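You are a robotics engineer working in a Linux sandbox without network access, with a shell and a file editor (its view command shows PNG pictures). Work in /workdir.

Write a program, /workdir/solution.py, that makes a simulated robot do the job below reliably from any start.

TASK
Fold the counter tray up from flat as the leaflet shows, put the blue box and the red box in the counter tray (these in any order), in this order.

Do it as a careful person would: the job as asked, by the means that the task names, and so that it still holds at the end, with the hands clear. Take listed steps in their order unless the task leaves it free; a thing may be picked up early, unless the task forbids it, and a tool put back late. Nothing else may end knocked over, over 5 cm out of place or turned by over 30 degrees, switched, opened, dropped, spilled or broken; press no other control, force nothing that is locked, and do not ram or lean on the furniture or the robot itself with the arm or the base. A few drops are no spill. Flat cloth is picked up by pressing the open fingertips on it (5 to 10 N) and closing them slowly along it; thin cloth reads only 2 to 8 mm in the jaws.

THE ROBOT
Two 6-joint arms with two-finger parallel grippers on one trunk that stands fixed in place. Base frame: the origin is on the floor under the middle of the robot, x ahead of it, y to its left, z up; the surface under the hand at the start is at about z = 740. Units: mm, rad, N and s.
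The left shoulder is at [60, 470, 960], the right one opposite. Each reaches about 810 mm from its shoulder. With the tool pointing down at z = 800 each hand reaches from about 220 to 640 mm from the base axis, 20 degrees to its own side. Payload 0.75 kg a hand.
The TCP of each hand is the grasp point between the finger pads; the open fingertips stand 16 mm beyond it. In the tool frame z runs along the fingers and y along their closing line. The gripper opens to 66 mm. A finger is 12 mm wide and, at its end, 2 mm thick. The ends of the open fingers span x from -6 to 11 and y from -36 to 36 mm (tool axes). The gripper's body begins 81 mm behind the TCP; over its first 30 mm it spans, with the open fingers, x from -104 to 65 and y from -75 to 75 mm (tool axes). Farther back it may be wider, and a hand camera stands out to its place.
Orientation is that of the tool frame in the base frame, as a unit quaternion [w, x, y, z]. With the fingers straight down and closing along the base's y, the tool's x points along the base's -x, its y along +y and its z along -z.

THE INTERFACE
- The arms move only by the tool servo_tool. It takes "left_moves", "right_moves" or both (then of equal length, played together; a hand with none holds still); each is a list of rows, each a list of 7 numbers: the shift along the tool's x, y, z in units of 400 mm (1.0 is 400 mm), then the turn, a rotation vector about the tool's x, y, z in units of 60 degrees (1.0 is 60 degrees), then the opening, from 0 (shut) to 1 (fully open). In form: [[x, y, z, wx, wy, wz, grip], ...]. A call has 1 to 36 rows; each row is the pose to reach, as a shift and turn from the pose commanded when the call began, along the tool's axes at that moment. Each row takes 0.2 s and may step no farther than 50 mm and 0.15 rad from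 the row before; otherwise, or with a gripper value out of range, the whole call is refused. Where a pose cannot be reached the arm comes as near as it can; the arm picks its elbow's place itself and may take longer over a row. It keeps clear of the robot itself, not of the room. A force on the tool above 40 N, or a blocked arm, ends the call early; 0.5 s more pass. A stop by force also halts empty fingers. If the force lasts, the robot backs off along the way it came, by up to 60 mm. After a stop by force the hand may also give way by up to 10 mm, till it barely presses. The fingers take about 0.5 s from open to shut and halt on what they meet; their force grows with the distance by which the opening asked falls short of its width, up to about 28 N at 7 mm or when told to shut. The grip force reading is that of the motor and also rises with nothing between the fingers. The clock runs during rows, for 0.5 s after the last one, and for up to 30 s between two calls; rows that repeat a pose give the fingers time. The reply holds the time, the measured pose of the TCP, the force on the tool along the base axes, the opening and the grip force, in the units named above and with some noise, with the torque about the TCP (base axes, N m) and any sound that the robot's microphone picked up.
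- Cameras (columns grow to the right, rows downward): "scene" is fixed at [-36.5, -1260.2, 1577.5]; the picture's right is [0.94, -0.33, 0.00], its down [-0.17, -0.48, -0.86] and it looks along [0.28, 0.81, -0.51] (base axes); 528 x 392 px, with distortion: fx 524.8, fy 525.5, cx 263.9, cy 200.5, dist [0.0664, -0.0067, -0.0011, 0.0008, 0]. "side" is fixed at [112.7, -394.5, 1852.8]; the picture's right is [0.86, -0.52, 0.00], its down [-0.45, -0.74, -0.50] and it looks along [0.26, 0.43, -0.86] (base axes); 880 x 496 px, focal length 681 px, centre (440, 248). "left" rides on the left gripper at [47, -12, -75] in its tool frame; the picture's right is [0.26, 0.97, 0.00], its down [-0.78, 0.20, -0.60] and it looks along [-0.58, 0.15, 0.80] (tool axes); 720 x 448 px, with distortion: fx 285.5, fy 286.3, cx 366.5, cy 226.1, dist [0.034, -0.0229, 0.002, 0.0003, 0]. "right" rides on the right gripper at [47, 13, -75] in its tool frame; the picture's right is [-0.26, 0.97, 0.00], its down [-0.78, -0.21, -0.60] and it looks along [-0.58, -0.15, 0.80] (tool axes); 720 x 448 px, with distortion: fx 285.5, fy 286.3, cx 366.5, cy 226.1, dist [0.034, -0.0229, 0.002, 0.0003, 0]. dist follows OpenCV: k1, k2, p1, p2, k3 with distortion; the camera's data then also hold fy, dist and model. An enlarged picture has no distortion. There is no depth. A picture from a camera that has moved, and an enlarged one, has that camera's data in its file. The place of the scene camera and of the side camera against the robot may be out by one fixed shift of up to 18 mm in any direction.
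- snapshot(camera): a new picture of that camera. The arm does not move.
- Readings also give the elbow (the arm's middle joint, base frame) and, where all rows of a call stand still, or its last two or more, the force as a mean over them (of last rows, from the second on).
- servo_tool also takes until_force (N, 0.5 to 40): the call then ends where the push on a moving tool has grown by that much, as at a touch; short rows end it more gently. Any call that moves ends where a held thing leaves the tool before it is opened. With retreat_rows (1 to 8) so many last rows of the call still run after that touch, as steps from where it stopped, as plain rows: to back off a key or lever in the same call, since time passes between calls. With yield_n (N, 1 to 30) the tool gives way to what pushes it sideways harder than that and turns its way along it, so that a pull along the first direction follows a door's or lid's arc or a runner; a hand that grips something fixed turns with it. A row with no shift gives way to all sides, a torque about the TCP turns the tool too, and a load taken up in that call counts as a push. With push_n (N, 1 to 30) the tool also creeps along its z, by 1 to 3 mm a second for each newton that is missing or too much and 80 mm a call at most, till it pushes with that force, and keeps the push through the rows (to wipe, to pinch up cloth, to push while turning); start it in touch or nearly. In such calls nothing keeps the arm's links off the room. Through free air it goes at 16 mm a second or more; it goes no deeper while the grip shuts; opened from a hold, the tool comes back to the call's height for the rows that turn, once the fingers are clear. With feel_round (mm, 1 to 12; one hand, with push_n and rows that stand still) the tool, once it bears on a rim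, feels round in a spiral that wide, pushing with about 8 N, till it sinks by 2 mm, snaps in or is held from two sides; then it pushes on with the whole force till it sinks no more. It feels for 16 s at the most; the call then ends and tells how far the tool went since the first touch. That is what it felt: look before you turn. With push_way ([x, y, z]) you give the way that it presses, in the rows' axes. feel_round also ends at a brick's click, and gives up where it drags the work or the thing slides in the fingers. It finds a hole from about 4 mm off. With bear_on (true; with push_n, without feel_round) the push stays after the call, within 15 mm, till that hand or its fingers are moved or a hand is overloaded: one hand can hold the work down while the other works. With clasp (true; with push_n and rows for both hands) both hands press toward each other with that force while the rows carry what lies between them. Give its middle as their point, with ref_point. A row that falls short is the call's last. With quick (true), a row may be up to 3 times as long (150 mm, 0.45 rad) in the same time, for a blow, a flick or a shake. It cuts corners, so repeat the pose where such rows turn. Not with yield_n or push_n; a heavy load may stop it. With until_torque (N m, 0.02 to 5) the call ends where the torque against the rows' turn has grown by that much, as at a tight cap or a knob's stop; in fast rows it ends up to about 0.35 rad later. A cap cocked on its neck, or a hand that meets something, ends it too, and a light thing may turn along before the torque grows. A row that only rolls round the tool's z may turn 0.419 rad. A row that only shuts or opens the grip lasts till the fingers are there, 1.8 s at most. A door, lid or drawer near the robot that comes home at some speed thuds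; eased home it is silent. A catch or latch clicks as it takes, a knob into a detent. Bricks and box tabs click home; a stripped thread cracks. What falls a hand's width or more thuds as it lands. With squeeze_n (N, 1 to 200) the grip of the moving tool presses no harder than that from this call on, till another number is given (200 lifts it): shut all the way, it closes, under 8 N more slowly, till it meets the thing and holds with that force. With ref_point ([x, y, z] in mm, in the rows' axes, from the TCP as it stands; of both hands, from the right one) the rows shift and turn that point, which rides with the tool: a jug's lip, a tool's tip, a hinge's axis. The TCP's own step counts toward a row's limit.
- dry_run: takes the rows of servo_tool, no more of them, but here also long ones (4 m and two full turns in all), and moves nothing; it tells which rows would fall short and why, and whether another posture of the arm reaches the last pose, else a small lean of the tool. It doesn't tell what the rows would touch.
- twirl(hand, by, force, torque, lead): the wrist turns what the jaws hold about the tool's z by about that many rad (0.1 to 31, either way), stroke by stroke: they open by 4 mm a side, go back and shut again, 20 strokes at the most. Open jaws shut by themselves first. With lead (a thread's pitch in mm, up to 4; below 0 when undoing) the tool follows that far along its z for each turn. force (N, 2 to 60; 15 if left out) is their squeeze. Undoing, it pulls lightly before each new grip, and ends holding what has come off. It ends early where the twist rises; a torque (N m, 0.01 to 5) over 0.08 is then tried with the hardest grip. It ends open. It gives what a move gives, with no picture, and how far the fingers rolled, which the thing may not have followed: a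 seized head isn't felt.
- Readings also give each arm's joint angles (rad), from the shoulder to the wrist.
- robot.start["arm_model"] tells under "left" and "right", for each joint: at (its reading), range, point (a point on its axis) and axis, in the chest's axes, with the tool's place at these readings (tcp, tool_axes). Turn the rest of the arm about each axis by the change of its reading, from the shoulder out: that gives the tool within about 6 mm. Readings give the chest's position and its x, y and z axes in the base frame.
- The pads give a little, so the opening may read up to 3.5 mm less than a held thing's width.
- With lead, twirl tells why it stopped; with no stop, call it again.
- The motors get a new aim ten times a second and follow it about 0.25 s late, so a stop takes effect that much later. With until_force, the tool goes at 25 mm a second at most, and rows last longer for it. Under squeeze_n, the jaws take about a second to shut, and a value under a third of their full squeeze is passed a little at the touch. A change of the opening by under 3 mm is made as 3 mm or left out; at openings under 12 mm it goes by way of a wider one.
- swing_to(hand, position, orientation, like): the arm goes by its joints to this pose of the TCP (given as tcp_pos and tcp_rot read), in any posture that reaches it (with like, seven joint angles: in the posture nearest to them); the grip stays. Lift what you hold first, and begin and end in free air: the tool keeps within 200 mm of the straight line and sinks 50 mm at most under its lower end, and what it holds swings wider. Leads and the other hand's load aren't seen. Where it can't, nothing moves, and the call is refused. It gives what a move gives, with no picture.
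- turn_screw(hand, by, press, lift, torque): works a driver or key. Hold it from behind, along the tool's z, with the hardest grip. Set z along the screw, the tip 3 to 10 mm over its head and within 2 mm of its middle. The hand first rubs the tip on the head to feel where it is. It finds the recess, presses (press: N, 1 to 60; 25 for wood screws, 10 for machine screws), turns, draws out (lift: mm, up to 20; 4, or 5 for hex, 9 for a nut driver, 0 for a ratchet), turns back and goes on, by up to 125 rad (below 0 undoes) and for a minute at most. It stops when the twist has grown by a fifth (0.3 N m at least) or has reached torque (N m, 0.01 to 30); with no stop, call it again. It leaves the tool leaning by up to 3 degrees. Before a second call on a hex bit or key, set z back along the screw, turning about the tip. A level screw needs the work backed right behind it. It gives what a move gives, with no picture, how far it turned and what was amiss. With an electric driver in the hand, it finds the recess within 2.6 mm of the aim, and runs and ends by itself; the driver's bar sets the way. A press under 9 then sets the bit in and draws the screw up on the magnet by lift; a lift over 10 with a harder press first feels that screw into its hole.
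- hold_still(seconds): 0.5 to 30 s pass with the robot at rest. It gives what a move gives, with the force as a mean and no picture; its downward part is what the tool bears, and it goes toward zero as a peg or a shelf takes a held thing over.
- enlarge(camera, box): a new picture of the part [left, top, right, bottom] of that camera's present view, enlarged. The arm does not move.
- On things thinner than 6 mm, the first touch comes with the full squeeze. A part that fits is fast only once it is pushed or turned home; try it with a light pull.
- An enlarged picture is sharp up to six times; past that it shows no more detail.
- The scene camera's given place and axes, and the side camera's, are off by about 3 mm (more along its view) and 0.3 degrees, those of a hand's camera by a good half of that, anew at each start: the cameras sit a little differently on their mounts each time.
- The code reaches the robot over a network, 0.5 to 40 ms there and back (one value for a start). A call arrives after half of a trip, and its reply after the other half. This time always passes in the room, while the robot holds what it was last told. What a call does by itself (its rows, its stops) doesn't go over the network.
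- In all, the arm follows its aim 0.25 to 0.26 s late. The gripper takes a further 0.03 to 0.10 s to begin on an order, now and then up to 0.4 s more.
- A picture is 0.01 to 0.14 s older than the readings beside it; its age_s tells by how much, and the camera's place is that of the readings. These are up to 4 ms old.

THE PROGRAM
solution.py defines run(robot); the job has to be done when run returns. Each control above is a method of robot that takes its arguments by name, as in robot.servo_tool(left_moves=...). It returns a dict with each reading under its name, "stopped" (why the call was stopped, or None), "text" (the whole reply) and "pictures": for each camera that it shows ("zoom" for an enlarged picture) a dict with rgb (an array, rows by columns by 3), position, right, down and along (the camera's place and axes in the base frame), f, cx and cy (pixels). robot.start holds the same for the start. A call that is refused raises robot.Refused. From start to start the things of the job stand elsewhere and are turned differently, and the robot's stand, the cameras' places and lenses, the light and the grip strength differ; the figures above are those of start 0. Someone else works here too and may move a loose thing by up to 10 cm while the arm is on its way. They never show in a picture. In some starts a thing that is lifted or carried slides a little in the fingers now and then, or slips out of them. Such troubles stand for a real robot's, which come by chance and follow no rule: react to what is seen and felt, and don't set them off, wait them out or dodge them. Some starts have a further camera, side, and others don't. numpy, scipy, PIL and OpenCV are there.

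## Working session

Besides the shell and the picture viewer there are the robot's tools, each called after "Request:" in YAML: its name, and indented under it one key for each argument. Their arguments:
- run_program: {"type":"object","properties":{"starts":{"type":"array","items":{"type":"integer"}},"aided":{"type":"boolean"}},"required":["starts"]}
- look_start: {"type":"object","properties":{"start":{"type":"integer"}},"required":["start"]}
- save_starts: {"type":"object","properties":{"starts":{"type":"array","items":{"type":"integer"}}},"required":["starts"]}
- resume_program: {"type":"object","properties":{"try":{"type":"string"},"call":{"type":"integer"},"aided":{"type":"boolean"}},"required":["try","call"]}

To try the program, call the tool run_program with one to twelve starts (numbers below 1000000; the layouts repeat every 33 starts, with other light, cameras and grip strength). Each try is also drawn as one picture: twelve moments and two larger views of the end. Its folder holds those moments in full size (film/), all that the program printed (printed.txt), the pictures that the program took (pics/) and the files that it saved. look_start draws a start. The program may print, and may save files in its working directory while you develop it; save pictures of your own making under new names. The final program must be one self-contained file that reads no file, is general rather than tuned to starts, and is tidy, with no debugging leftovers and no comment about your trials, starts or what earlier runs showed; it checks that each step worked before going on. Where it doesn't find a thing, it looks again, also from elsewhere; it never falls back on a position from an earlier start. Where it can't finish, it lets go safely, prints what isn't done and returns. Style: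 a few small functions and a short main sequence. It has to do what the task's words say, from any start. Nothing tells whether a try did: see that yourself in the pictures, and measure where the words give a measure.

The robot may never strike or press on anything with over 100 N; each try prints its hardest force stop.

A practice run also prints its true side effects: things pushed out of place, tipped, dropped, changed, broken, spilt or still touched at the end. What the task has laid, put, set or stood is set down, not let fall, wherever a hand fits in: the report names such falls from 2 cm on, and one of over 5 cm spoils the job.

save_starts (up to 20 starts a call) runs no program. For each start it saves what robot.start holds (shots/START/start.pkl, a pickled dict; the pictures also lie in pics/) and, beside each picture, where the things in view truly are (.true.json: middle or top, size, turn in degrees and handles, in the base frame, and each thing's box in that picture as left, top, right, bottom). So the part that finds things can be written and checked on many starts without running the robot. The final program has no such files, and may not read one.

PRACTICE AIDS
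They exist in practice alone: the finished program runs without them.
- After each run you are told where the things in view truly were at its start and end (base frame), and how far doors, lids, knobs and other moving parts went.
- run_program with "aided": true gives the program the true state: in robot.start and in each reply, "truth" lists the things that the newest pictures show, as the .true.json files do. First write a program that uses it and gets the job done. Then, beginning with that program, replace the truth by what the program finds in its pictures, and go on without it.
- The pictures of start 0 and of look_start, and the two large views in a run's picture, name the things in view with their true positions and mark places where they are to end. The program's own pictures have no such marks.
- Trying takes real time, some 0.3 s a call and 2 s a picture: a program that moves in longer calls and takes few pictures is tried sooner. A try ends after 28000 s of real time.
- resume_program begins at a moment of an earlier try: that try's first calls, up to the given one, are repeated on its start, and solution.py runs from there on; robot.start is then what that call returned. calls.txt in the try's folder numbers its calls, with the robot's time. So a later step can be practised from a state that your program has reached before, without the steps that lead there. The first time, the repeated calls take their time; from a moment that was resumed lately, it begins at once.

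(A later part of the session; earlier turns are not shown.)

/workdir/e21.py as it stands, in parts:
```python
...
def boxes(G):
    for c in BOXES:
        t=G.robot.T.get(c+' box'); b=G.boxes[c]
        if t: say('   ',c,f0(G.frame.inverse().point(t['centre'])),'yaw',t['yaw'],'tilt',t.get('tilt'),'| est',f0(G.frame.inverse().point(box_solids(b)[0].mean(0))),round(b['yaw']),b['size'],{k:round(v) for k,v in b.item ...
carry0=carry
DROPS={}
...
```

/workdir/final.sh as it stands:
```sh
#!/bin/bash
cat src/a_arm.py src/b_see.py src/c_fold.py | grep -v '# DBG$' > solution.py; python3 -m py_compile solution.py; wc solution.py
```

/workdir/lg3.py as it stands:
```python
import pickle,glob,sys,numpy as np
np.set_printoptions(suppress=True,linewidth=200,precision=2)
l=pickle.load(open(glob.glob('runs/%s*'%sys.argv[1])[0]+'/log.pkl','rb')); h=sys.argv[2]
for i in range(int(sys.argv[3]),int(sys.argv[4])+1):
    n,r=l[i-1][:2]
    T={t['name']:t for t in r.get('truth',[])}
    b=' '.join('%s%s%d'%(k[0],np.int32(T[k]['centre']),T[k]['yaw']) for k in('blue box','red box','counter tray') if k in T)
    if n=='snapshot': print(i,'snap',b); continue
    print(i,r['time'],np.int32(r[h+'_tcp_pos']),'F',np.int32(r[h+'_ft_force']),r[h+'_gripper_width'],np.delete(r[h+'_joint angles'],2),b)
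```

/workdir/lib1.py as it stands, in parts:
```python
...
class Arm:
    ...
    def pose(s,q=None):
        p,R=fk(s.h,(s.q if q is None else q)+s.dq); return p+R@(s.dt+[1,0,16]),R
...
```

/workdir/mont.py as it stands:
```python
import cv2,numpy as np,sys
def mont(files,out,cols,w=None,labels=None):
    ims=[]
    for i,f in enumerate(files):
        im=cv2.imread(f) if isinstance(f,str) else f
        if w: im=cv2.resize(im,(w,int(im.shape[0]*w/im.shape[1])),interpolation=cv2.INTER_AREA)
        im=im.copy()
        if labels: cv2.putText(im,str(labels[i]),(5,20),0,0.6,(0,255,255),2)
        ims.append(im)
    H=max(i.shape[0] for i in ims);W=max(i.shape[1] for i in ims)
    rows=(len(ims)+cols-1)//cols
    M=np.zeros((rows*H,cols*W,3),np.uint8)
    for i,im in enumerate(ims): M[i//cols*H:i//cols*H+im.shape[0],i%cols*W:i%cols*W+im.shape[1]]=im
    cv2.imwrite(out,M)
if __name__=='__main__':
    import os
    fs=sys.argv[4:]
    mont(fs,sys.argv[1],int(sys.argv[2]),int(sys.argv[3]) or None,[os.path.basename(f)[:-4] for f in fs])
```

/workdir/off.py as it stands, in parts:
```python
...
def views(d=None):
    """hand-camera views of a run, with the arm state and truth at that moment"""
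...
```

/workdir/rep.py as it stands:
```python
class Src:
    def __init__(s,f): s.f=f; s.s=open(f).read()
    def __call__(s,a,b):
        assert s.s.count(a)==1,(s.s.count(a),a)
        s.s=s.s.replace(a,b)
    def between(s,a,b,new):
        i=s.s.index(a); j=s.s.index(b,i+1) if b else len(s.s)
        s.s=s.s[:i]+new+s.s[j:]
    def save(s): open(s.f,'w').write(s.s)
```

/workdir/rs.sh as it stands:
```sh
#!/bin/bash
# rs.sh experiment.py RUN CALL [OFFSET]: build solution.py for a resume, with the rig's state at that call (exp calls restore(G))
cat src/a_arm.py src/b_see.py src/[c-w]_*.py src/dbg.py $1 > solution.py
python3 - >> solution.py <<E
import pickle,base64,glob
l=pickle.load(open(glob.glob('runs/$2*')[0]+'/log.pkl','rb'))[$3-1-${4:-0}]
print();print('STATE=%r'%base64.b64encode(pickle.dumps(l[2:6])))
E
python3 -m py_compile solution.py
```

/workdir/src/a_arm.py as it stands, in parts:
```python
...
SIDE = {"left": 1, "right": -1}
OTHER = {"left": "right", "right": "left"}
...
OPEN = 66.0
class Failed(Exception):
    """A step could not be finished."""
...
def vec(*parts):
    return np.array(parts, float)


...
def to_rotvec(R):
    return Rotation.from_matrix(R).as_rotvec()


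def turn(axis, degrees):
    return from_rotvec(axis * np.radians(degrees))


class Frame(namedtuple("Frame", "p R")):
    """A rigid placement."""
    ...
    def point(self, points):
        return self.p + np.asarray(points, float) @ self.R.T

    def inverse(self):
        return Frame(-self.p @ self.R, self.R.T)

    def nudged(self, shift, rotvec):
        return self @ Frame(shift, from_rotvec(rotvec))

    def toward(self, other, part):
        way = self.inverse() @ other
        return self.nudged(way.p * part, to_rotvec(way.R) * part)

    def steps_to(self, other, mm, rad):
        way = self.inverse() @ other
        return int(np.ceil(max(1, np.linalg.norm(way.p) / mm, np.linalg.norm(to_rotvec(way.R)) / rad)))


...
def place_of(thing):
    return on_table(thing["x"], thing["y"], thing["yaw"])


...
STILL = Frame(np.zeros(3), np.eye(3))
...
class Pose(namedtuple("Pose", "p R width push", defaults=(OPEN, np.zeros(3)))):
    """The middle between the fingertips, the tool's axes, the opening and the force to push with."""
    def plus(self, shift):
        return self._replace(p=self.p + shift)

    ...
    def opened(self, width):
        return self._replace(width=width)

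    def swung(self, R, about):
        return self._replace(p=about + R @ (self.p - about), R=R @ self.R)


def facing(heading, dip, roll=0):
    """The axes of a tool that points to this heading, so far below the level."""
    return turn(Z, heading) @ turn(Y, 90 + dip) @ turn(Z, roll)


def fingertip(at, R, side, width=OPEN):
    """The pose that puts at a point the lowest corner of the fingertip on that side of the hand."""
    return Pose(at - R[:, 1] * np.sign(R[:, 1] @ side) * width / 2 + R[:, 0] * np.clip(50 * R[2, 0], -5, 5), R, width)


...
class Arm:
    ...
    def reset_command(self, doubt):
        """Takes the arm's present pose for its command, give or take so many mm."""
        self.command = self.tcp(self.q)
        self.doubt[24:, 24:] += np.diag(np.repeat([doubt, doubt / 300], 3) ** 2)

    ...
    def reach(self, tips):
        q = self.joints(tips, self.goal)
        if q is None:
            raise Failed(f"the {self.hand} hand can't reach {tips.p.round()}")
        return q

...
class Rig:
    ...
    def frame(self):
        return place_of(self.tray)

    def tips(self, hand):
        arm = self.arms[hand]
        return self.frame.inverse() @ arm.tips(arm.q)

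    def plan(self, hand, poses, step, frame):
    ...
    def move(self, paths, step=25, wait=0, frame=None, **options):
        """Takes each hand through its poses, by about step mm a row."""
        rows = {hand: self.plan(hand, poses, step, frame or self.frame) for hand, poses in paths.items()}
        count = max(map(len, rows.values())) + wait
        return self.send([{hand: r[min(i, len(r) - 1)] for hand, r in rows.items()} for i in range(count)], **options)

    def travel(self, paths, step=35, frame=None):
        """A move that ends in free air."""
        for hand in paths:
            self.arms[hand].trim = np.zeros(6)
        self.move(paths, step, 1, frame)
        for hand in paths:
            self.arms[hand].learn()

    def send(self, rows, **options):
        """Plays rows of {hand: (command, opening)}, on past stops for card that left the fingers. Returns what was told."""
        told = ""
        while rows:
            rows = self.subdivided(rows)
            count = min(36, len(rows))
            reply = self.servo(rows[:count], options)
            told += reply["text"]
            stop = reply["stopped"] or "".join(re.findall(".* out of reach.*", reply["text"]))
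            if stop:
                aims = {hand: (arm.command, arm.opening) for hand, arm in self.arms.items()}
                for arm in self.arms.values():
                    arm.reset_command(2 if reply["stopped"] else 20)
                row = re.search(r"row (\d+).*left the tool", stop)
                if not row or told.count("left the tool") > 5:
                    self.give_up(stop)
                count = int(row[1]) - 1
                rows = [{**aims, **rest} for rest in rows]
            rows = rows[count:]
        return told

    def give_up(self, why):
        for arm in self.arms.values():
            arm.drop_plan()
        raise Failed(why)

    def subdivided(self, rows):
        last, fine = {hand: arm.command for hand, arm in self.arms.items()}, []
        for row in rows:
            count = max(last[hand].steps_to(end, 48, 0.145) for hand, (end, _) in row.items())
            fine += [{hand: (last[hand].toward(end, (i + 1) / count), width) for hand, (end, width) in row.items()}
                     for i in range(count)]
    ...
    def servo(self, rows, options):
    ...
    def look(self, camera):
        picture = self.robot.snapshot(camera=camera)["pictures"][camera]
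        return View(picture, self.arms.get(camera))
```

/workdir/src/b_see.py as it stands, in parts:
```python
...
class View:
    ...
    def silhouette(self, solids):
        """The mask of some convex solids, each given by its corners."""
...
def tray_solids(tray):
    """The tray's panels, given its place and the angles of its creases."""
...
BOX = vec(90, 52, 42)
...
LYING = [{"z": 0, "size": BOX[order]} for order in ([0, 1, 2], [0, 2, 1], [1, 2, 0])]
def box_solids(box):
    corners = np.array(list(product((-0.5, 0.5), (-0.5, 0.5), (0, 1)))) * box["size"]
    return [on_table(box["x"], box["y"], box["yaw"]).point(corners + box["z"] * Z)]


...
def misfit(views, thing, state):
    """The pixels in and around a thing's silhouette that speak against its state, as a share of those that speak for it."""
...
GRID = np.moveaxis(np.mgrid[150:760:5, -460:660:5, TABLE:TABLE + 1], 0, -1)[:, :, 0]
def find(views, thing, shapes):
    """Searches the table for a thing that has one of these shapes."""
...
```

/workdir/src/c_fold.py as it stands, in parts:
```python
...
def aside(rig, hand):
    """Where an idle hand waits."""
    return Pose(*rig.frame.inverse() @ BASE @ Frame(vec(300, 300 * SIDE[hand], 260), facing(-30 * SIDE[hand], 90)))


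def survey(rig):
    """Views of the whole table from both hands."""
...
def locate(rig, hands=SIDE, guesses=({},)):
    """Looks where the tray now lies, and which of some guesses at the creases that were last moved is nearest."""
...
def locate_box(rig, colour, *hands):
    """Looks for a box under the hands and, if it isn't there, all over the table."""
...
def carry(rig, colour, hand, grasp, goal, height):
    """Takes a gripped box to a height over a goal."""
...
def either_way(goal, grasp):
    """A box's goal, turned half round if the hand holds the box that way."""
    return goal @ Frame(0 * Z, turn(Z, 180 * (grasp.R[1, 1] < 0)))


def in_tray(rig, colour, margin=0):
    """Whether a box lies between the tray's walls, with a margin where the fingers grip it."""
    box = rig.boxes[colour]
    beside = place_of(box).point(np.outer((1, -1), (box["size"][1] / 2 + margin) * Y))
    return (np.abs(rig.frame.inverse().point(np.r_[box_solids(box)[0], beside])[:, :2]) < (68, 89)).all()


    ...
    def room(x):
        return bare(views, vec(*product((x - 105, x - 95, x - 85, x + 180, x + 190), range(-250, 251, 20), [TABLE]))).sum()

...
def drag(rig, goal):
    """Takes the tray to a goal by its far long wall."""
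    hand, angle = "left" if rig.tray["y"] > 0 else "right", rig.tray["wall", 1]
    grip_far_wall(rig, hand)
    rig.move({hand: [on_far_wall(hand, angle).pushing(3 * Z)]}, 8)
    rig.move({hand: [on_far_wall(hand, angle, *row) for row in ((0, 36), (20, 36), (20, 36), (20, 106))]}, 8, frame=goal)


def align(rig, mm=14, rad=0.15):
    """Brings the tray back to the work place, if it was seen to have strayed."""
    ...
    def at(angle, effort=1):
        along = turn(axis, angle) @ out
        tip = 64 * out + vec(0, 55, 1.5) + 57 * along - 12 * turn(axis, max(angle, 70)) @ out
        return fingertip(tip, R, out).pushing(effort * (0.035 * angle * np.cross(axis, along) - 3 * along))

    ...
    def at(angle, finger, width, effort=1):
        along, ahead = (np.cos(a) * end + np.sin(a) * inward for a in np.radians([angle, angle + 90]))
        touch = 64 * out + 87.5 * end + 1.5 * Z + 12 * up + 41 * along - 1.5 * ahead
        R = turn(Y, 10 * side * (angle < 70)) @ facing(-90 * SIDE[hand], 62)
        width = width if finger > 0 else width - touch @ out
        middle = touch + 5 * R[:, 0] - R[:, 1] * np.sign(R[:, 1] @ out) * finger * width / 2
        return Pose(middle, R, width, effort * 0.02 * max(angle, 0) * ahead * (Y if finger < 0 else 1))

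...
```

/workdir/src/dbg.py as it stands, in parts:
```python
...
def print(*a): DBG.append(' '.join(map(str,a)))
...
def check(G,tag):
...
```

View /workdir/v/a.png

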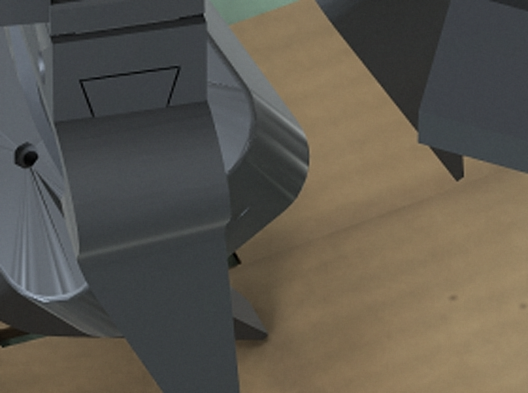

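```bash
cd /workdir; ./final.sh; awk 'length>128 {print FILENAME": "FNR": "$0}' src/a_arm.py src/b_see.py src/c_fold.py | grep -v 'DBG$'; sed -n '/^# -* boxes/,/^# -* making room/p' solution.py; sed -n '/^# -* the job/,$p' solution.py
```

```text
 1113  6641 51455 solution.py
src/a_arm.py: 331:             moves[hand + "_moves"] = [np.r_[way.p / 400, np.degrees(to_rotvec(way.R)) / 60, np.clip(width / OPEN, 0, 1)].tolist()
src/b_see.py: 48:         for pixels in np.split(self.pixels(np.concatenate(solids)), np.cumsum([len(solid) for solid in solids[:-1]], dtype=int)):
src/b_see.py: 60:            ((70, 146.5), (103.5, 146.5)), ((103.5, 146.5), (117, 122)), ((117, 122), (119.5, 87.5)), ((121.3, 87.5), (121.3, 0))]
src/b_see.py: 156:             solids.append(panel(part, [(x * side, y) for x, y in ((max(half, 61), 0), (half, length * end)) for side in (1, -1)]))
src/c_fold.py: 31:     for x, y, z, heading, dip, roll in ((-60, 230, 170, -70, 95, 0), (60, 200, 120, -115, 75, 0), (-20, 120, 150, -90, 55, -110),
src/c_fold.py: 47:     spread = {"x": 10, "y": 10, "yaw": 4, **{crease: 3 for crease in CREASES if rig.tray[crease]}, **dict.fromkeys(guesses[0], 15)}
src/c_fold.py: 221:     best = np.unravel_index((1000 * usable + np.minimum(room, 125) - 0.2 * np.linalg.norm(GRID - box.p, axis=-1)).argmax(), room.shape)
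src/c_fold.py: 235:     touch = {hand: middle[hand].plus(100 * side * Y @ rig.frame.R).swung(STILL.toward(way, -0.5).R, 0 * Z) for hand, side in SIDE.items()}
src/c_fold.py: 324:     over = [at(start, 0)] + [at(angle) for angle in np.linspace(start, overfold - 12, 18)] + [at(overfold - 6, 1.5), at(overfold, 2.2)]
src/c_fold.py: 414:         return fingertip(vec(0, 91 * end, 3) + 50 * end * turn(X, end * outer) @ Y, turn(X, end * (dip - 90)) @ facing(0, 90), -end * Y, width)
src/c_fold.py: 422:     rig.move({hand: [around(*row) for row in ((70, 40, 34), (45, 60, 26), (25, 85, 24), (8, 108, 20), (4, 118, 16))]}, 10, wait=2)
# ---------------------------------------------------------------- boxes

OVER_WALLS = 86


def grasp_for(rig, box, goals):
    """A hand, and its pose in the box's frame, that grips a box by its long sides and carries it without stretching far."""
    for bend, dip, hand in product((0.8, 0.5), (90, 78, 65), sorted(SIDE, key=lambda hand: -SIDE[hand] * (box["y"] - 80))):
        inward = turn(Z, -30 * SIDE[hand]) @ X
        for heading in sorted((0, 180), key=lambda heading: -turn(Z, box["yaw"] + heading)[:, 0] @ inward):
            grasp = Pose((box["size"][2] - 17) * Z, facing(heading, dip), box["size"][1] + 14)
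            places = [place_of(box)] + [either_way(goal, grasp) for goal in goals]
            if all(rig.arms[hand].can_reach(place @ grasp.plus(z * Z), bend) for place, z in product(places, (0, 110))):
                return hand, grasp
    raise Failed("the box is out of reach")


def lies_below(rig, colour, hand, pose):
    """Takes a hand to a pose over a box, and looks whether the box is still there."""
    expected = place_of(rig.boxes[colour])
    rig.travel({hand: [Pose(*rig.frame.inverse() @ expected @ pose)], OTHER[hand]: [aside(rig, OTHER[hand])]})
    locate_box(rig, colour, hand)
    return expected.steps_to(place_of(rig.boxes[colour]), 20, 0.3) == 1


def pick(rig, colour, *goals):
    """Comes down on a box, watching it, and grips it."""
    for _ in range(4):
        hand, grasp = grasp_for(rig, rig.boxes[colour], goals)
        if all(lies_below(rig, colour, hand, grasp.plus(height * Z).opened(OPEN)) for height in (110, 42)):
            break
    else:
        raise Failed(f"the {colour} box is never where it was last seen")
    frame, low = place_of(rig.boxes[colour]), grasp.plus(rig.boxes[colour]["z"] * Z)
    rig.travel({hand: [low.plus(30 * Z)]}, frame=frame)
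    rig.move({hand: [low]}, 15, frame=frame, until_force=22)
    if rig.arms[hand].lagging() < 9:
        rig.move({hand: [low.opened(0)]}, wait=3, frame=frame, squeeze_n=14)
        if abs(rig.arms[hand].width - rig.boxes[colour]["size"][1]) < 6:
            rig.held = colour, hand, grasp.opened(0)
            return hand, grasp.opened(0)
    raise Failed(f"the fingers missed the {colour} box")


def carry(rig, colour, hand, grasp, goal, height):
    """Takes a gripped box to a height over a goal."""
    rig.move({hand: [grasp.plus(height * Z).pushing(3 * Z)]}, 16, frame=goal)
    rig.settle(hand, 2)
    if abs(rig.arms[hand].width - rig.boxes[colour]["size"][1]) > 6:
        rig.held, rig.slipped = None, colour
        locate_box(rig, colour, hand)
        raise Failed(f"the {colour} box has slipped out of the fingers")


def set_down(rig, colour, hand, grasp, goal, floor):
    """Lowers a gripped box till it stands, and lets go of it."""
    box, down = rig.boxes[colour], grasp.plus(floor * Z)
    rig.move({hand: [down.pushing(3 * Z), down, down.pushing(-2 * Z)]}, 10, 1, goal)
    if rig.arms[hand].lagging() > 20:
        raise Failed(f"something is in the way of the {colour} box")
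    rig.held = None
    box.update(x=goal.p[0], y=goal.p[1], z=floor, yaw=np.degrees(to_rotvec(goal.R)[2]))
    rig.move({hand: [down.opened(box["size"][1] + 7).plus(z * Z) for z in (0, 0, 0, 10, 50)]}, 12, frame=goal, squeeze_n=200)
    rig.move({hand: [grasp.plus(130 * Z).opened(OPEN)]}, wait=1, frame=goal)
    locate_box(rig, colour, hand)


def either_way(goal, grasp):
    """A box's goal, turned half round if the hand holds the box that way."""
    return goal @ Frame(0 * Z, turn(Z, 180 * (grasp.R[1, 1] < 0)))


def in_tray(rig, colour, margin=0):
    """Whether a box lies between the tray's walls, with a margin where the fingers grip it."""
    box = rig.boxes[colour]
    beside = place_of(box).point(np.outer((1, -1), (box["size"][1] / 2 + margin) * Y))
    return (np.abs(rig.frame.inverse().point(np.r_[box_solids(box)[0], beside])[:, :2]) < (68, 89)).all()


def free_half(rig):
    return rig.frame.nudged(33 * rig.free_end * Y, 0 * Z)


def put_in(rig, colour):
    """Carries a box over the tray, which the other hand watches, and sets it down in the free half."""
    hand, grasp = pick(rig, colour, free_half(rig))
    carry(rig, colour, hand, grasp, place_of(rig.boxes[colour]), OVER_WALLS)
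    for _ in range(2):
        locate(rig, [OTHER[hand]])
        goal = either_way(free_half(rig), grasp)
        carry(rig, colour, hand, grasp, goal, OVER_WALLS)
    set_down(rig, colour, hand, grasp, goal, 3)


def load(rig, colour):
    """Gets a box into the tray. One that has slipped in is set down anew, if the fingers fit beside it."""
    locate(rig)
    align(rig, 60, 0.5)
    x, y, _ = rig.frame.inverse().point(place_of(rig.boxes[colour]).p)
    if abs(x) < 85 and 95 < abs(y) < 145:
        drag(rig, rig.frame.nudged((y - 150 * np.sign(y)) * Y, 0 * Z))
        locate(rig)
    if not in_tray(rig, colour) or rig.slipped == colour and in_tray(rig, colour, 15):
        rig.slipped = None
        put_in(rig, colour)
        locate(rig)
    if not in_tray(rig, colour):
        raise Failed(f"the {colour} box isn't in the tray")
    rig.free_end = -np.sign(rig.frame.inverse().point(place_of(rig.boxes[colour]).p)[1])


def inspect(rig):
    """Looks whether both boxes still lie in the tray, and loads again one that doesn't."""
    for colour in BOXES:
        locate(rig)
        locate_box(rig, colour, *SIDE)
        if not in_tray(rig, colour):
            load(rig, colour)


# ---------------------------------------------------------------- making room
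# ---------------------------------------------------------------- the job

def put_back(rig, colour, hand, grasp):
    """Sets a held box down where it was picked up."""
    box, arm = rig.boxes[colour], rig.arms[hand]
    here = arm.tips(arm.q) @ Frame(grasp.p, grasp.R).inverse()
    below = Frame(np.r_[here.p[:2], TABLE], here.R)
    if below.steps_to(place_of(box), 15, 0.3) > 1:
        for place in (below, place_of(box)):
            carry(rig, colour, hand, grasp, place, OVER_WALLS)
    set_down(rig, colour, hand, grasp, place_of(box), box["z"])


def let_go(rig):
    """Puts a held box back, loosens both grips and lifts the hands clear."""
    for _ in range(3):
        with suppress(Failed):
            if rig.held:
                put_back(rig, *rig.held)
    for hand, _ in product(sorted(SIDE, key=lambda hand: -rig.arms[hand].width), range(3)):
        here = Pose(*rig.tips(hand), min(OPEN, rig.arms[hand].width + 25))
        if here.p[2] < 110 and not rig.held:
            with suppress(Failed):
                rig.move({hand: [here, here, here.plus((130 - here.p[2]) * Z)]}, 15, squeeze_n=200)


def attempt(rig, step, *args):
    for _ in range(TRIES):
        try:
            step(rig, *args)
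            return True
        except Failed as trouble:
            print(trouble)
            let_go(rig)
    return False


STEPS = {"lay out the blank": (make_room,), "fold up the long walls": (fold_long_walls,),
         "fold the left end": (fold_end, "left"), "fold the right end": (fold_end, "right"),
         "put in the blue box": (load, "blue"), "put in the red box": (load, "red"), "see both boxes in the tray": (inspect,)}
TRIES = 4


def run(robot):
    rig, to_do = Rig(robot), list(STEPS)
    while to_do and attempt(rig, *STEPS[to_do[0]]):
        to_do.pop(0)
    print("Not done: " + ", ".join(to_do) if to_do else "The tray is folded and both boxes are in it.")
```

```bash
cd /workdir && grep -n "= rig.move\|in rig.move\|= rig.send\|= self.move" src/*.py; python3 - <<'E'
from rep import Src
r=Src('src/a_arm.py')
r('        return self.send([{hand: r[min','        self.send([{hand: r[min')
r.between('    def send(self','    def give_up','''    def send(self, rows, **options):
        """Plays rows of {hand: (command, opening)}, on past a few stops for card that left the fingers."""
        stops = 0
        while rows:
            rows = self.subdivided(rows)
            count = min(36, len(rows))
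            reply = self.servo(rows[:count], options)
            stop = reply["stopped"] or "".join(re.findall(".* out of reach.*", reply["text"]))
            if stop:
                stops += 1
                aims = {hand: (arm.command, arm.opening) for hand, arm in self.arms.items()}
                for arm in self.arms.values():
                    arm.reset_command(2 if reply["stopped"] else 20)
                row = re.search(r"row (\\d+).*left the tool", stop)
                if not row or stops > 5:
                    self.give_up(stop)
                count = int(row[1]) - 1
                rows = [{**aims, **rest} for rest in rows]
            if self.held:
                self.check_grip(*self.held[:2])
            rows = rows[count:]

    def grips(self, colour, hand):
        return abs(self.arms[hand].width - self.boxes[colour]["size"][1]) < 6

    def check_grip(self, colour, hand):
        if not self.grips(colour, hand):
            self.held, self.slipped = None, colour
            self.give_up(f"the {colour} box has slipped out of the fingers")

''')
r('''            moves[hand + "_moves"] = [np.r_[way.p / 400, np.degrees(to_rotvec(way.R)) / 60, np.clip(width / OPEN, 0, 1)].tolist()
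                                      for way, width in ways]
''','''            moves[hand + "_moves"] = [np.r_[way.p / 400, np.degrees(to_rotvec(way.R)) / 60, grip].tolist() for way, grip in ways]
''')
r('''            arm = self.arms[hand]
            ways = [(arm.command.inverse() @ row[hand][0], row[hand][1]) for row in rows]
''','''            ways = [(self.arms[hand].command.inverse() @ row[hand][0], np.clip(row[hand][1] / OPEN, 0, 1)) for row in rows]
''')
r.save()
r=Src('src/c_fold.py')
r('''    """Comes down on a box, watching it, and grips it."""
''','''    """Comes down on a box, watching it, and grips it."""
    rig.slipped = None
''')
r('''        if abs(rig.arms[hand].width - rig.boxes[colour]["size"][1]) < 6:
''','''        if rig.grips(colour, hand):
''')
r('''    if abs(rig.arms[hand].width - rig.boxes[colour]["size"][1]) > 6:
        rig.held, rig.slipped = None, colour
        locate_box(rig, colour, hand)
        raise Failed(f"the {colour} box has slipped out of the fingers")
''','')
r.s=r.s.replace('carry(rig, colour, hand,','carry(rig, hand,')
r('''    align(rig, 60, 0.5)
    x, y, _ = rig.frame.inverse().point(place_of(rig.boxes[colour]).p)
    if abs(x) < 85 and 95 < abs(y) < 145:
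        drag(rig, rig.frame.nudged((y - 150 * np.sign(y)) * Y, 0 * Z))
        locate(rig)
    if not in_tray(rig, colour) or rig.slipped == colour and in_tray(rig, colour, 15):
        rig.slipped = None
''','''    align(rig, 60, 0.5)
    if rig.slipped == colour:
        locate_box(rig, colour, *SIDE)
    if not in_tray(rig, colour) or rig.slipped == colour and in_tray(rig, colour, 15):
        draw_tray_from(rig, colour)
''')
r('''def put_in(rig, colour):''','''def draw_tray_from(rig, colour):
    """Makes room for the fingers, if a box lies close beside an end of the tray."""
    x, y, _ = rig.frame.inverse().point(place_of(rig.boxes[colour]).p)
    if abs(x) < 85 and 95 < abs(y) < 145:
        drag(rig, rig.frame.nudged((y - 150 * np.sign(y)) * Y, 0 * Z))
        locate(rig)


def put_in(rig, colour):''')
r('''    best = np.unravel_index((1000 * usable + np.minimum(room, 125) - 0.2 * np.linalg.norm(GRID - box.p, axis=-1)).argmax(), room.shape)
''','''    merit = 1000 * usable + np.minimum(room, 125) - 0.2 * np.linalg.norm(GRID - box.p, axis=-1)
    best = np.unravel_index(merit.argmax(), merit.shape)
''')
r('''    touch = {hand: middle[hand].plus(100 * side * Y @ rig.frame.R).swung(STILL.toward(way, -0.5).R, 0 * Z) for hand, side in SIDE.items()}
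''','''    touch = {hand: middle[hand].plus(100 * side * Y @ rig.frame.R).swung(STILL.toward(way, -0.5).R, 0 * Z)
             for hand, side in SIDE.items()}
''')
r('''    over = [at(start, 0)] + [at(angle) for angle in np.linspace(start, overfold - 12, 18)] + [at(overfold - 6, 1.5), at(overfold, 2.2)]
''','''    over = [at(start, 0), *map(at, np.linspace(start, overfold - 12, 18)), at(overfold - 6, 1.5), at(overfold, 2.2)]
''')
r('''        return fingertip(vec(0, 91 * end, 3) + 50 * end * turn(X, end * outer) @ Y, turn(X, end * (dip - 90)) @ facing(0, 90), -end * Y, width)
''','''        tip = vec(0, 91 * end, 3) + 50 * end * turn(X, end * outer) @ Y
        return fingertip(tip, turn(X, end * (dip - 90)) @ facing(0, 90), -end * Y, width)
''')
r.save()
r=Src('e20.py')
r.between('def carry(rig','def exp','''def carry(rig, hand, grasp, goal, height):
    colour=rig.held[0]
    if DROPS.get(colour) and np.linalg.norm((rig.frame.inverse()@goal).p)<40 and np.linalg.norm(goal.p-place_of(rig.boxes[colour]).p)>1:
        x,y,yaw=DROPS[colour].pop(0); g=either_way(rig.frame@Frame(vec(x,y,0),turn(Z,yaw)),grasp)
        carry0(rig,hand,grasp,g,height)
        rig.move({hand:[grasp.plus(height*Z).opened(60)]},wait=3,frame=g)
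    carry0(rig,hand,grasp,goal,height)
''')
r.save()
E
(cat e20.py; echo "DROPS.update(blue=[(0,33,0)],red=[(48,-62,15)])") > e21.py; ./rs.sh e21.py 055_start26 276
```

```text
(no output)
```

Request:
resume_program:
  try: "055_start26"
  call: 276
  aided: true

```text
start 26: the program ran to its end; ended at 685 s after 105 calls; force stops 0; side effects: boxed blue was dropped, not set down; blue box was let fall 8 cm into its place; red box was let fall 2 cm into its place; picture: runs/063_start26/film.png
truly, at the start (base frame, mm): counter tray middle [444.0, 53.0, 741.0], turned 64.0 degrees; blue box middle [419.0, 303.0, 761.0], turned -178.0 degrees; counter tray inside top [440.0, 54.0, 743.0], turned 64.0 degrees; red box middle [320.0, -213.0, 761.0], turned -172.0 degrees; counter tray left inner wall middle [364.0, -113.0, 741.0], turned to 0.0 degrees (shut 90.0, open 0.0); counter tray left wall top middle [378.0, -85.0, 741.0], turned to 0.0 degrees (shut 90.0, open 0.0); counter tray left outer wall middle [392.0, -55.0, 741.0], turned to 0.0 degrees (shut 90.0, open 0.0); counter tray right back ear middle [412.0, 197.0, 741.0], turned to 0.0 degrees (shut 90.0, open 0.0); counter tray left back ear middle [311.0, -12.0, 741.0], turned to 0.0 degrees (shut 90.0, open 0.0); counter tray back wall middle [360.0, 93.0, 741.0], turned to 0.0 degrees (shut 90.0, open 0.0); counter tray left front ear middle [476.0, -92.0, 741.0], turned to 0.0 degrees (shut 90.0, open 0.0); counter tray right outer wall middle [496.0, 161.0, 741.0], turned to 0.0 degrees (shut 90.0, open 0.0); counter tray right wall top middle [510.0, 190.0, 741.0], turned to 0.0 degrees (shut 90.0, open 0.0); counter tray right inner wall middle [524.0, 219.0,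 741.0], turned to 0.0 degrees (shut 90.0, open 0.0); counter tray front wall middle [528.0, 12.0, 741.0], turned to 0.0 degrees (shut 90.0, open 0.0); counter tray right front ear middle [577.0, 117.0, 741.0], turned to 0.0 degrees (shut 90.0, open 0.0)
truly, at the end (base frame, mm): counter tray middle [391.0, 13.0, 741.0], turned 93.0 degrees; blue box middle [385.0, 43.0, 764.0], turned 179.0 degrees; counter tray inside top [387.0, 13.0, 743.0], turned 93.0 degrees; red box middle [443.0, -48.0, 821.0], turned -162.0 degrees; counter tray right wall top middle [387.0, 101.0, 799.0], turned to 91.0 degrees (shut 90.0, open 0.0); counter tray left wall top middle [396.0, -74.0, 799.0], turned to 92.5 degrees (shut 90.0, open 0.0); counter tray right front ear middle [422.0, 102.0, 769.0], turned to 89.6 degrees (shut 90.0, open 0.0); counter tray right outer wall middle [386.0, 104.0, 771.0], turned to 89.5 degrees (shut 90.0, open 0.0); counter tray right inner wall middle [387.0, 97.0, 771.0], turned to 88.3 degrees (shut 90.0, open 0.0); counter tray left outer wall middle [396.0, -78.0, 771.0], turned to 89.5 degrees (shut 90.0, open 0.0); counter tray left inner wall middle [395.0, -71.0, 771.0], turned to 86.7 degrees (shut 90.0, open 0.0); long slit sleeve middle [413.0, -510.0, 786.0], turned -55.0 degrees; long slit sleeve middle [469.0, -510.0, 786.0], turned -90.0 degrees; long slit sleeve middle [357.0, -510.0, 786.0], turned -115.0 degrees; counter tray front wall middle [455.0, 16.0, 771.0], turned to 90.7 degrees (shut 90.0, open 0.0); long slit sleeve middle [301.0, -510.0, 786.0], turned -80.0 degrees
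truly, parts that move: counter tray left inner wall turns from 90 (shut) to 0 (open) degrees: 0 at the start, 0 to 88.1 on the way, 86.7 at the end; counter tray left wall top turns from 90 (shut) to 0 (open) degrees: 0 at the start, 0 to 92.5 on the way, 92.5 at the end; counter tray left outer wall turns from 90 (shut) to 0 (open) degrees: 0 at the start, 0 to 89.5 on the way, 89.5 at the end; counter tray right back ear turns from 90 (shut) to 0 (open) degrees: 0 at the start, 0 to 89.6 on the way, 89.6 at the end; counter tray left back ear turns from 90 (shut) to 0 (open) degrees: 0 at the start, 0 to 89.6 on the way, 89.6 at the end; counter tray back wall turns from 90 (shut) to 0 (open) degrees: 0 at the start, 0 to 90.2 on the way, 90.2 at the end; counter tray left front ear turns from 90 (shut) to 0 (open) degrees: 0 at the start, 0 to 89.6 on the way, 89.6 at the end; counter tray right outer wall turns from 90 (shut) to 0 (open) degrees: 0 at the start, 0 to 89.5 on the way, 89.5 at the end
!! #18 load the blue box has slipped out of the fingers | N90 F91 L[90,90|90,91,88] R[90,90|90,91,88] @1,-5,1 0 t0
    blue 2,29,24 yaw 179.0 tilt 0 | est 149,313,21 -16 [90. 52. 42.] {'z': 0}
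    red 156,-238,21 yaw -152.0 tilt 0 | est 154,-233,21 28 [90. 52. 42.] {'z': 0}
!! #49 load the fingers missed the blue box | N90 F91 L[90,90|90,91,88] R[90,90|90,91,88] @2,-4,1 0 t0
    blue 2,31,24 yaw 179.0 tilt 0 | est 0,32,21 0 [90. 52. 42.] {'z': 0}
    red 156,-236,21 yaw -152.0 tilt 0 | est 155,-232,21 28 [90. 52. 42.] {'z': 0}
!! #70 load the red box has slipped out of the fingers | N90 F91 L[90,90|90,91,88] R[90,90|90,92,87] @9,4,1 3 t0
    blue 3,34,24 yaw 179.0 tilt 0 | est 0,38,21 0 [90. 52. 42.] {'z': 0}
    red 61,-56,81 yaw -162.0 tilt 2 | est 154,-228,21 28 [90. 52. 42.] {'z': 0}
END N90 F91 L[90,90|90,91,88] R[90,90|90,92,87] @3,-3,1 3 t0
    blue -1,27,24 yaw 179.0 tilt 0 | est -3,29,21 -2 [90. 52. 42.] {'z': 0}
    red 52,-67,81 yaw -162.0 tilt 2 | est 29,-54,45 13 [52. 42. 90.] {'z': 0}
```

```bash
cd /workdir && cut -c1-130 runs/063_start26/dbg.txt | sed -n 10,70p; python3 lg3.py 063_start26 left 43 50 | cut -c1-110; python3 - <<'E'
from off import *
arms,vs=views('runs/063_start26')
f=[v.file for v in vs if v.call in(22,23,25,27,36,38,74,75)]
print(f); os.system('python3 mont.py v/a.png 3 420 '+' '.join(f))
E
```

```text
carried l 0,7,111 / 0,58,112 w51.2 err 0,0,0 F -9,12,-3 N90 F91 L[90,90|90,91,88] R[90,90|90,91,88] @2,-5,1 0 t0
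   >> heard: thud
!! #18 load the blue box has slipped out of the fingers | N90 F91 L[90,90|90,91,88] R[90,90|90,91,88] @1,-5,1 0 t0
#21 m0.005  -0.8 3.3 -0.5 wa++2 to--39 in--28
box m509.000
find blue [0.06, 0.06, 0.06, 0.02, 0.02, 0.02, 0.3, 0.26, 0.26]
#33 blue  blue -2,0,0
box m0.498
find blue [0.05, 0.05, 0.04, 0.22, 0.22, 0.23, 0.43, 0.22, 0.22]
#45 blue  blue -1,2,1
box m0.028
#47 blue  blue -1,2,1
!! #49 load the fingers missed the blue box | N90 F91 L[90,90|90,91,88] R[90,90|90,91,88] @2,-4,1 0 t0
#53 m0.005  -1.8 3.7 -0.5 wa++2 to--39 in--28
== put in the red box
#56 m0.005  -1.8 3.7 -0.4 to--39 in--28
box m0.004
#58 red  red -2,2,0
box m0.023
#60 red  red -2,3,0
grip 14.2 r 162,-257,24 / 137,-212,24 w51.5 err 0,-1,0 F -2,0,6 N90 F91 L[90,90|90,91,88] R[90,90|90,91,88] @2,-4,1 0 t0
carried r 162,-257,111 / 138,-212,111 w51.5 err 0,-1,1 F 8,5,-8 N90 F91 L[90,90|90,91,88] R[90,90|90,91,88] @2,-4,1 0 t0
#67 m0.002  -2.0 -0.0 -0.5 to--39 in--28
carried r 50,-87,111 / 36,-37,111 w51.5 err 0,1,1 F -7,-11,-6 N90 F91 L[90,90|90,91,88] R[90,90|90,91,88] @2,0,1 0 t0
!! #70 load the red box has slipped out of the fingers | N90 F91 L[90,90|90,91,88] R[90,90|90,92,87] @9,4,1 3 t0
#73 m0.011  -3.3 3.2 -0.3 to--40 in--27 wa-+2
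box m25.000
find red [0.23, 0.23, 0.23, 0.26, 0.26, 0.25, 0.23, 0.22, 0.2]
#85 red  red -24,12,-5
== see both boxes in the tray
#88 m0.009  -3.3 3.2 -0.1 to--40 in--27 wa-+3
box m0.091
#90 blue  blue -2,2,-1
#93 m0.009  -3.3 3.2 -0.3 to--40 in--27 wa-+2
box m0.230
find red [0.23, 0.23, 0.23, 0.27, 0.27, 0.27, 0.24, 0.29, 0.2]
#105 red  red -24,12,-5
43 snap b[384  45 764]179 r[ 536 -223  761]-152 c[383  11 741]90
44 snap b[384  45 764]179 r[ 536 -223  761]-152 c[383  11 741]90
45 snap b[384  45 764]179 r[ 536 -223  761]-152 c[383  11 741]90
46 627.2 [388  48 833] F [-7 10  0] 66.1 [0.9  0.79 1.11 0.02 1.27 0.9 ] b[384  45 764]179 r[ 536 -223  761]-1
47 snap b[384  45 764]179 r[ 536 -223  761]-152 c[383  11 741]90
48 628.3 [389  47 823] F [ 0 -1  3] 56.3 [0.9  0.8  1.12 0.03 1.24 0.9 ] b[384  45 764]179 r[ 536 -223  761]-1
49 630.0 [389  47 800] F [-1  3 14] 57.1 [0.9  0.84 1.13 0.03 1.19 0.9 ] b[384  45 764]179 r[ 536 -223  761]-1
50 632.3 [388  46 886] F [ 0  0 -4] 66.1 [0.9  0.73 1.03 0.02 1.39 0.9 ] b[384  44 764]179 r[ 536 -223  761]-1
['runs/063_start26/pics/343_left.png', 'runs/063_start26/pics/344_right.png', 'runs/063_start26/pics/347_left.png', 'runs/063_start26/pics/360_right.png', 'runs/063_start26/pics/397_left.png', 'runs/063_start26/pics/398_right.png']
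```

View /workdir/v/a.png

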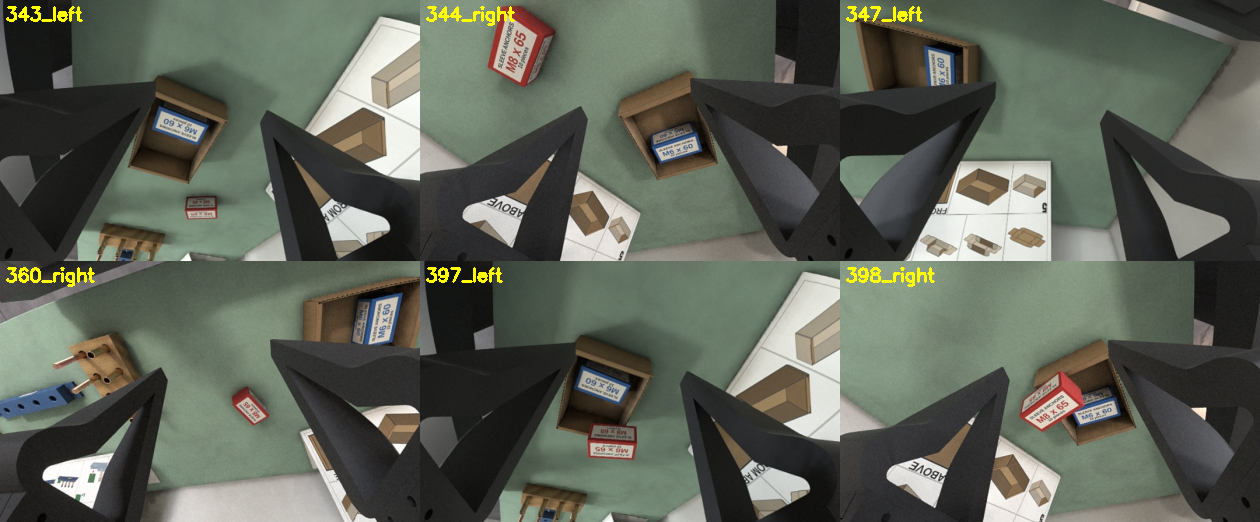

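```bash
cd /workdir && python3 - <<'E'
from rep import Src
r=Src('src/b_see.py')
r('LYING = [{"z": 0, "size": BOX[order]} for order in ([0, 1, 2], [0, 2, 1], [1, 2, 0])]',
  'LYING = [{"z": z, "size": BOX[order]} for z, order in ((0, [0, 1, 2]), (0, [0, 2, 1]), (0, [1, 2, 0]), (RIM, [0, 1, 2]))]')
r('BOX = vec(90, 52, 42)\n','RIM = 61\nBOX = vec(90, 52, 42)\n')
r('''def match(views, thing, guess''','''def support(views, thing, state):
    """The evidence for a thing within its silhouettes."""
    solids = solids_of(thing, state)
    masks = [view.silhouette(solids) for view in views]
    return sum(cv2.mean(view.evidence[thing], mask)[0] * cv2.countNonZero(mask) for view, mask in zip(views, masks))


def match(views, thing, guess''')
r('''def support(views''','''def solids_of(thing, state):
    return tray_solids(state) if thing == "tray" else box_solids(state)


def support(views''')
r.between('''        solids = tray_solids(state) if thing''','''    dice, state''','''        return support(views, thing, state) - 10 * sum(((state[key] - guess[key]) / size) ** 2 for key, size in spread.items())

''')
r('mask = view.silhouette(tray_solids(state) if thing == "tray" else box_solids(state))','mask = view.silhouette(solids_of(thing, state))')
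r('best = min(found, key=lambda state: misfit(views, thing, state))','best = max(found, key=lambda state: support(views, thing, state))')
r("np.round([misfit(views, thing, f) for f in found], 2).tolist())","[int(support(views, thing, f)) for f in found], round(misfit(views, thing, best), 2))")
r.save()
r=Src('src/c_fold.py')
r('''all over the table."""
    views = [rig.look(hand) for hand in hands]
    box = match''','''all over the table. Returns whether it was there."""
    views = [rig.look(hand) for hand in hands]
    box = match''')
r('''    if misfit(views, colour, box) > 0.2:
        box = find(views + survey(rig) + [rig.look("scene")], colour, LYING)
    rig.boxes[colour] = box
    check(rig, colour)  # DBG
''','''    there = misfit(views, colour, box) < 0.2
    rig.boxes[colour] = box if there else find(views + survey(rig) + [rig.look("scene")], colour, LYING)
    check(rig, colour)  # DBG
    return there
''')
r('''    rig.travel({hand: [Pose(*rig.frame.inverse() @ expected @ pose)], OTHER[hand]: [aside(rig, OTHER[hand])]})
    locate_box(rig, colour, hand)
    return expected.steps_to(''','''    over = rig.frame.inverse() @ expected @ pose.plus(rig.boxes[colour]["z"] * Z)
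    rig.travel({hand: [Pose(*over)], OTHER[hand]: [aside(rig, OTHER[hand])]})
    return locate_box(rig, colour, hand) and expected.steps_to(''')
r('grasp.plus(height * Z).opened(OPEN)) for height','grasp.plus(height * Z)) for height')
r('''    return (np.abs(rig.frame.inverse().point(np.r_[box_solids(box)[0], beside])[:, :2]) < (68, 89)).all()''','''    return (np.abs(rig.frame.inverse().point(np.r_[box_solids(box)[0], beside])) < (68, 89, 95)).all()''')
r('OVER_WALLS = 86','OVER_WALLS = RIM + 25')
r('top = Pose(vec(0, 86 * SIDE[hand], 61)','top = Pose(vec(0, 86 * SIDE[hand], RIM)')
r.save()
E
cat > t_box.py <<'E'
from off import *
for d,cases in(('runs/057_start26',((22,33,'blue'),(102,113,'red'))),('runs/058_start26',((106,117,'red'),)),('runs/059_start26',((63,74,'blue'),(125,136,'red'))),('runs/063_start26',((22,33,'blue'),(35,45,'blue'),(74,85,'red'),(94,105,'red')))):
    arms,vs=views(d)
    for a,b,c in cases:
        V=[v for v in vs if a<=v.call<=b]; f=find(V,c,LYING); t=[v.T[c+' box'] for v in V if c+' box' in v.T][-1]
        print('   ',d[5:8],len(V),box_solids(f)[0].mean(0)-t['centre'],round((f['yaw']-t['yaw']+90)%180-90),f['size'],f['z'],'tilt',t['tilt'])
E
timeout 550 python3 t_box.py | cut -c1-150
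```

```text
find blue [3307, 5662, 3315, 3416, 7025, 3418, 1241, 1802, 1437, -3879, -4563, -4553] 0.01
    057 8 [-1.51  0.24  0.  ] 0 [90. 42. 52.] 0 tilt 90
find red [12400, 12378, 12392, 13662, 13651, 13640, 9944, 9952, 9950, 3113, 3124, 3139] 0.07
    057 8 [-0.87  2.49 -3.  ] -1 [90. 42. 52.] 0 tilt 90
find red [10487, 10484, 10495, 11857, 11850, 11863, 8890, 8863, 8867, 5259, 5266, 5264] 0.09
    058 8 [-0.38  1.19 -3.  ] -1 [90. 42. 52.] 0 tilt 90
find blue [11564, 11557, 11558, 10371, 10371, 10331, 7610, 7609, 7615, 2110, 2113, 2199] 0.03
    059 8 [-0.08  2.04 -3.  ] 0 [90. 52. 42.] 0 tilt 0
find red [10413, 10405, 10401, 11576, 11620, 11604, 8985, 8983, 7740, 3170, 3180, 3172] 0.1
    059 8 [-1.6   3.46 -3.  ] 1 [90. 42. 52.] 0 tilt 90
find blue [7199, 7190, 7183, 7663, 7671, 7665, 2053, 2193, 2198, -717, -712, -1270] 0.02
    063 9 [-1.97  0.07  2.  ] 0 [90. 42. 52.] 0 tilt 0
find blue [10146, 10128, 10147, 8660, 8648, 8673, 4497, 5720, 5717, 1548, 1555, 1558] 0.04
    063 8 [-0.84  2.18 -3.  ] 1 [90. 52. 42.] 0 tilt 0
find red [4835, 4842, 4841, 5097, 5091, 5093, 7565, 7559, 7771, 10086, 14579, 14596] 0.03
    063 9 [-2.91  3.98  1.  ] 0 [90. 52. 42.] 61 tilt 2
find red [4807, 4807, 4803, 4997, 4984, 5000, 7547, 7237, 7737, 10106, 14627, 14635] 0.03
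    063 9 [-3.16  3.76  1.  ] 0 [90. 52. 42.] 61 tilt 2
```

```bash
cd /workdir && python3 - <<'E'
from rep import Src
r=Src('src/b_see.py')
r.between('LYING = ','\n\n\ndef box_solids','''# A box lies flat on the table, in the tray or on its rim; or on its side or end.
LYING = [{"z": z, "size": BOX} for z in (0, 3, RIM)] + [{"z": 0, "size": BOX[order]} for order in ([0, 2, 1], [1, 2, 0])]''')
r.save()
E
timeout 550 python3 t_box.py | grep -v find | cut -c1-150; ./rs.sh e21.py 055_start26 276
```

```text
    057 8 [-1.51  0.24  0.  ] 0 [90. 42. 52.] 0 tilt 90
    057 8 [-0.87  2.49 -3.  ] -1 [90. 42. 52.] 0 tilt 90
    058 8 [-0.38  1.19 -3.  ] -1 [90. 42. 52.] 0 tilt 90
    059 8 [-0.79  1.49  0.  ] 1 [90. 52. 42.] 3 tilt 0
    059 8 [-1.6   3.46 -3.  ] 1 [90. 42. 52.] 0 tilt 90
    063 9 [-1.97  0.07  2.  ] 0 [90. 42. 52.] 0 tilt 0
    063 8 [-0.94  1.54  0.  ] 1 [90. 52. 42.] 3 tilt 0
    063 9 [-2.91  3.98  1.  ] 0 [90. 52. 42.] 61 tilt 2
    063 9 [-3.16  3.76  1.  ] 0 [90. 52. 42.] 61 tilt 2
```

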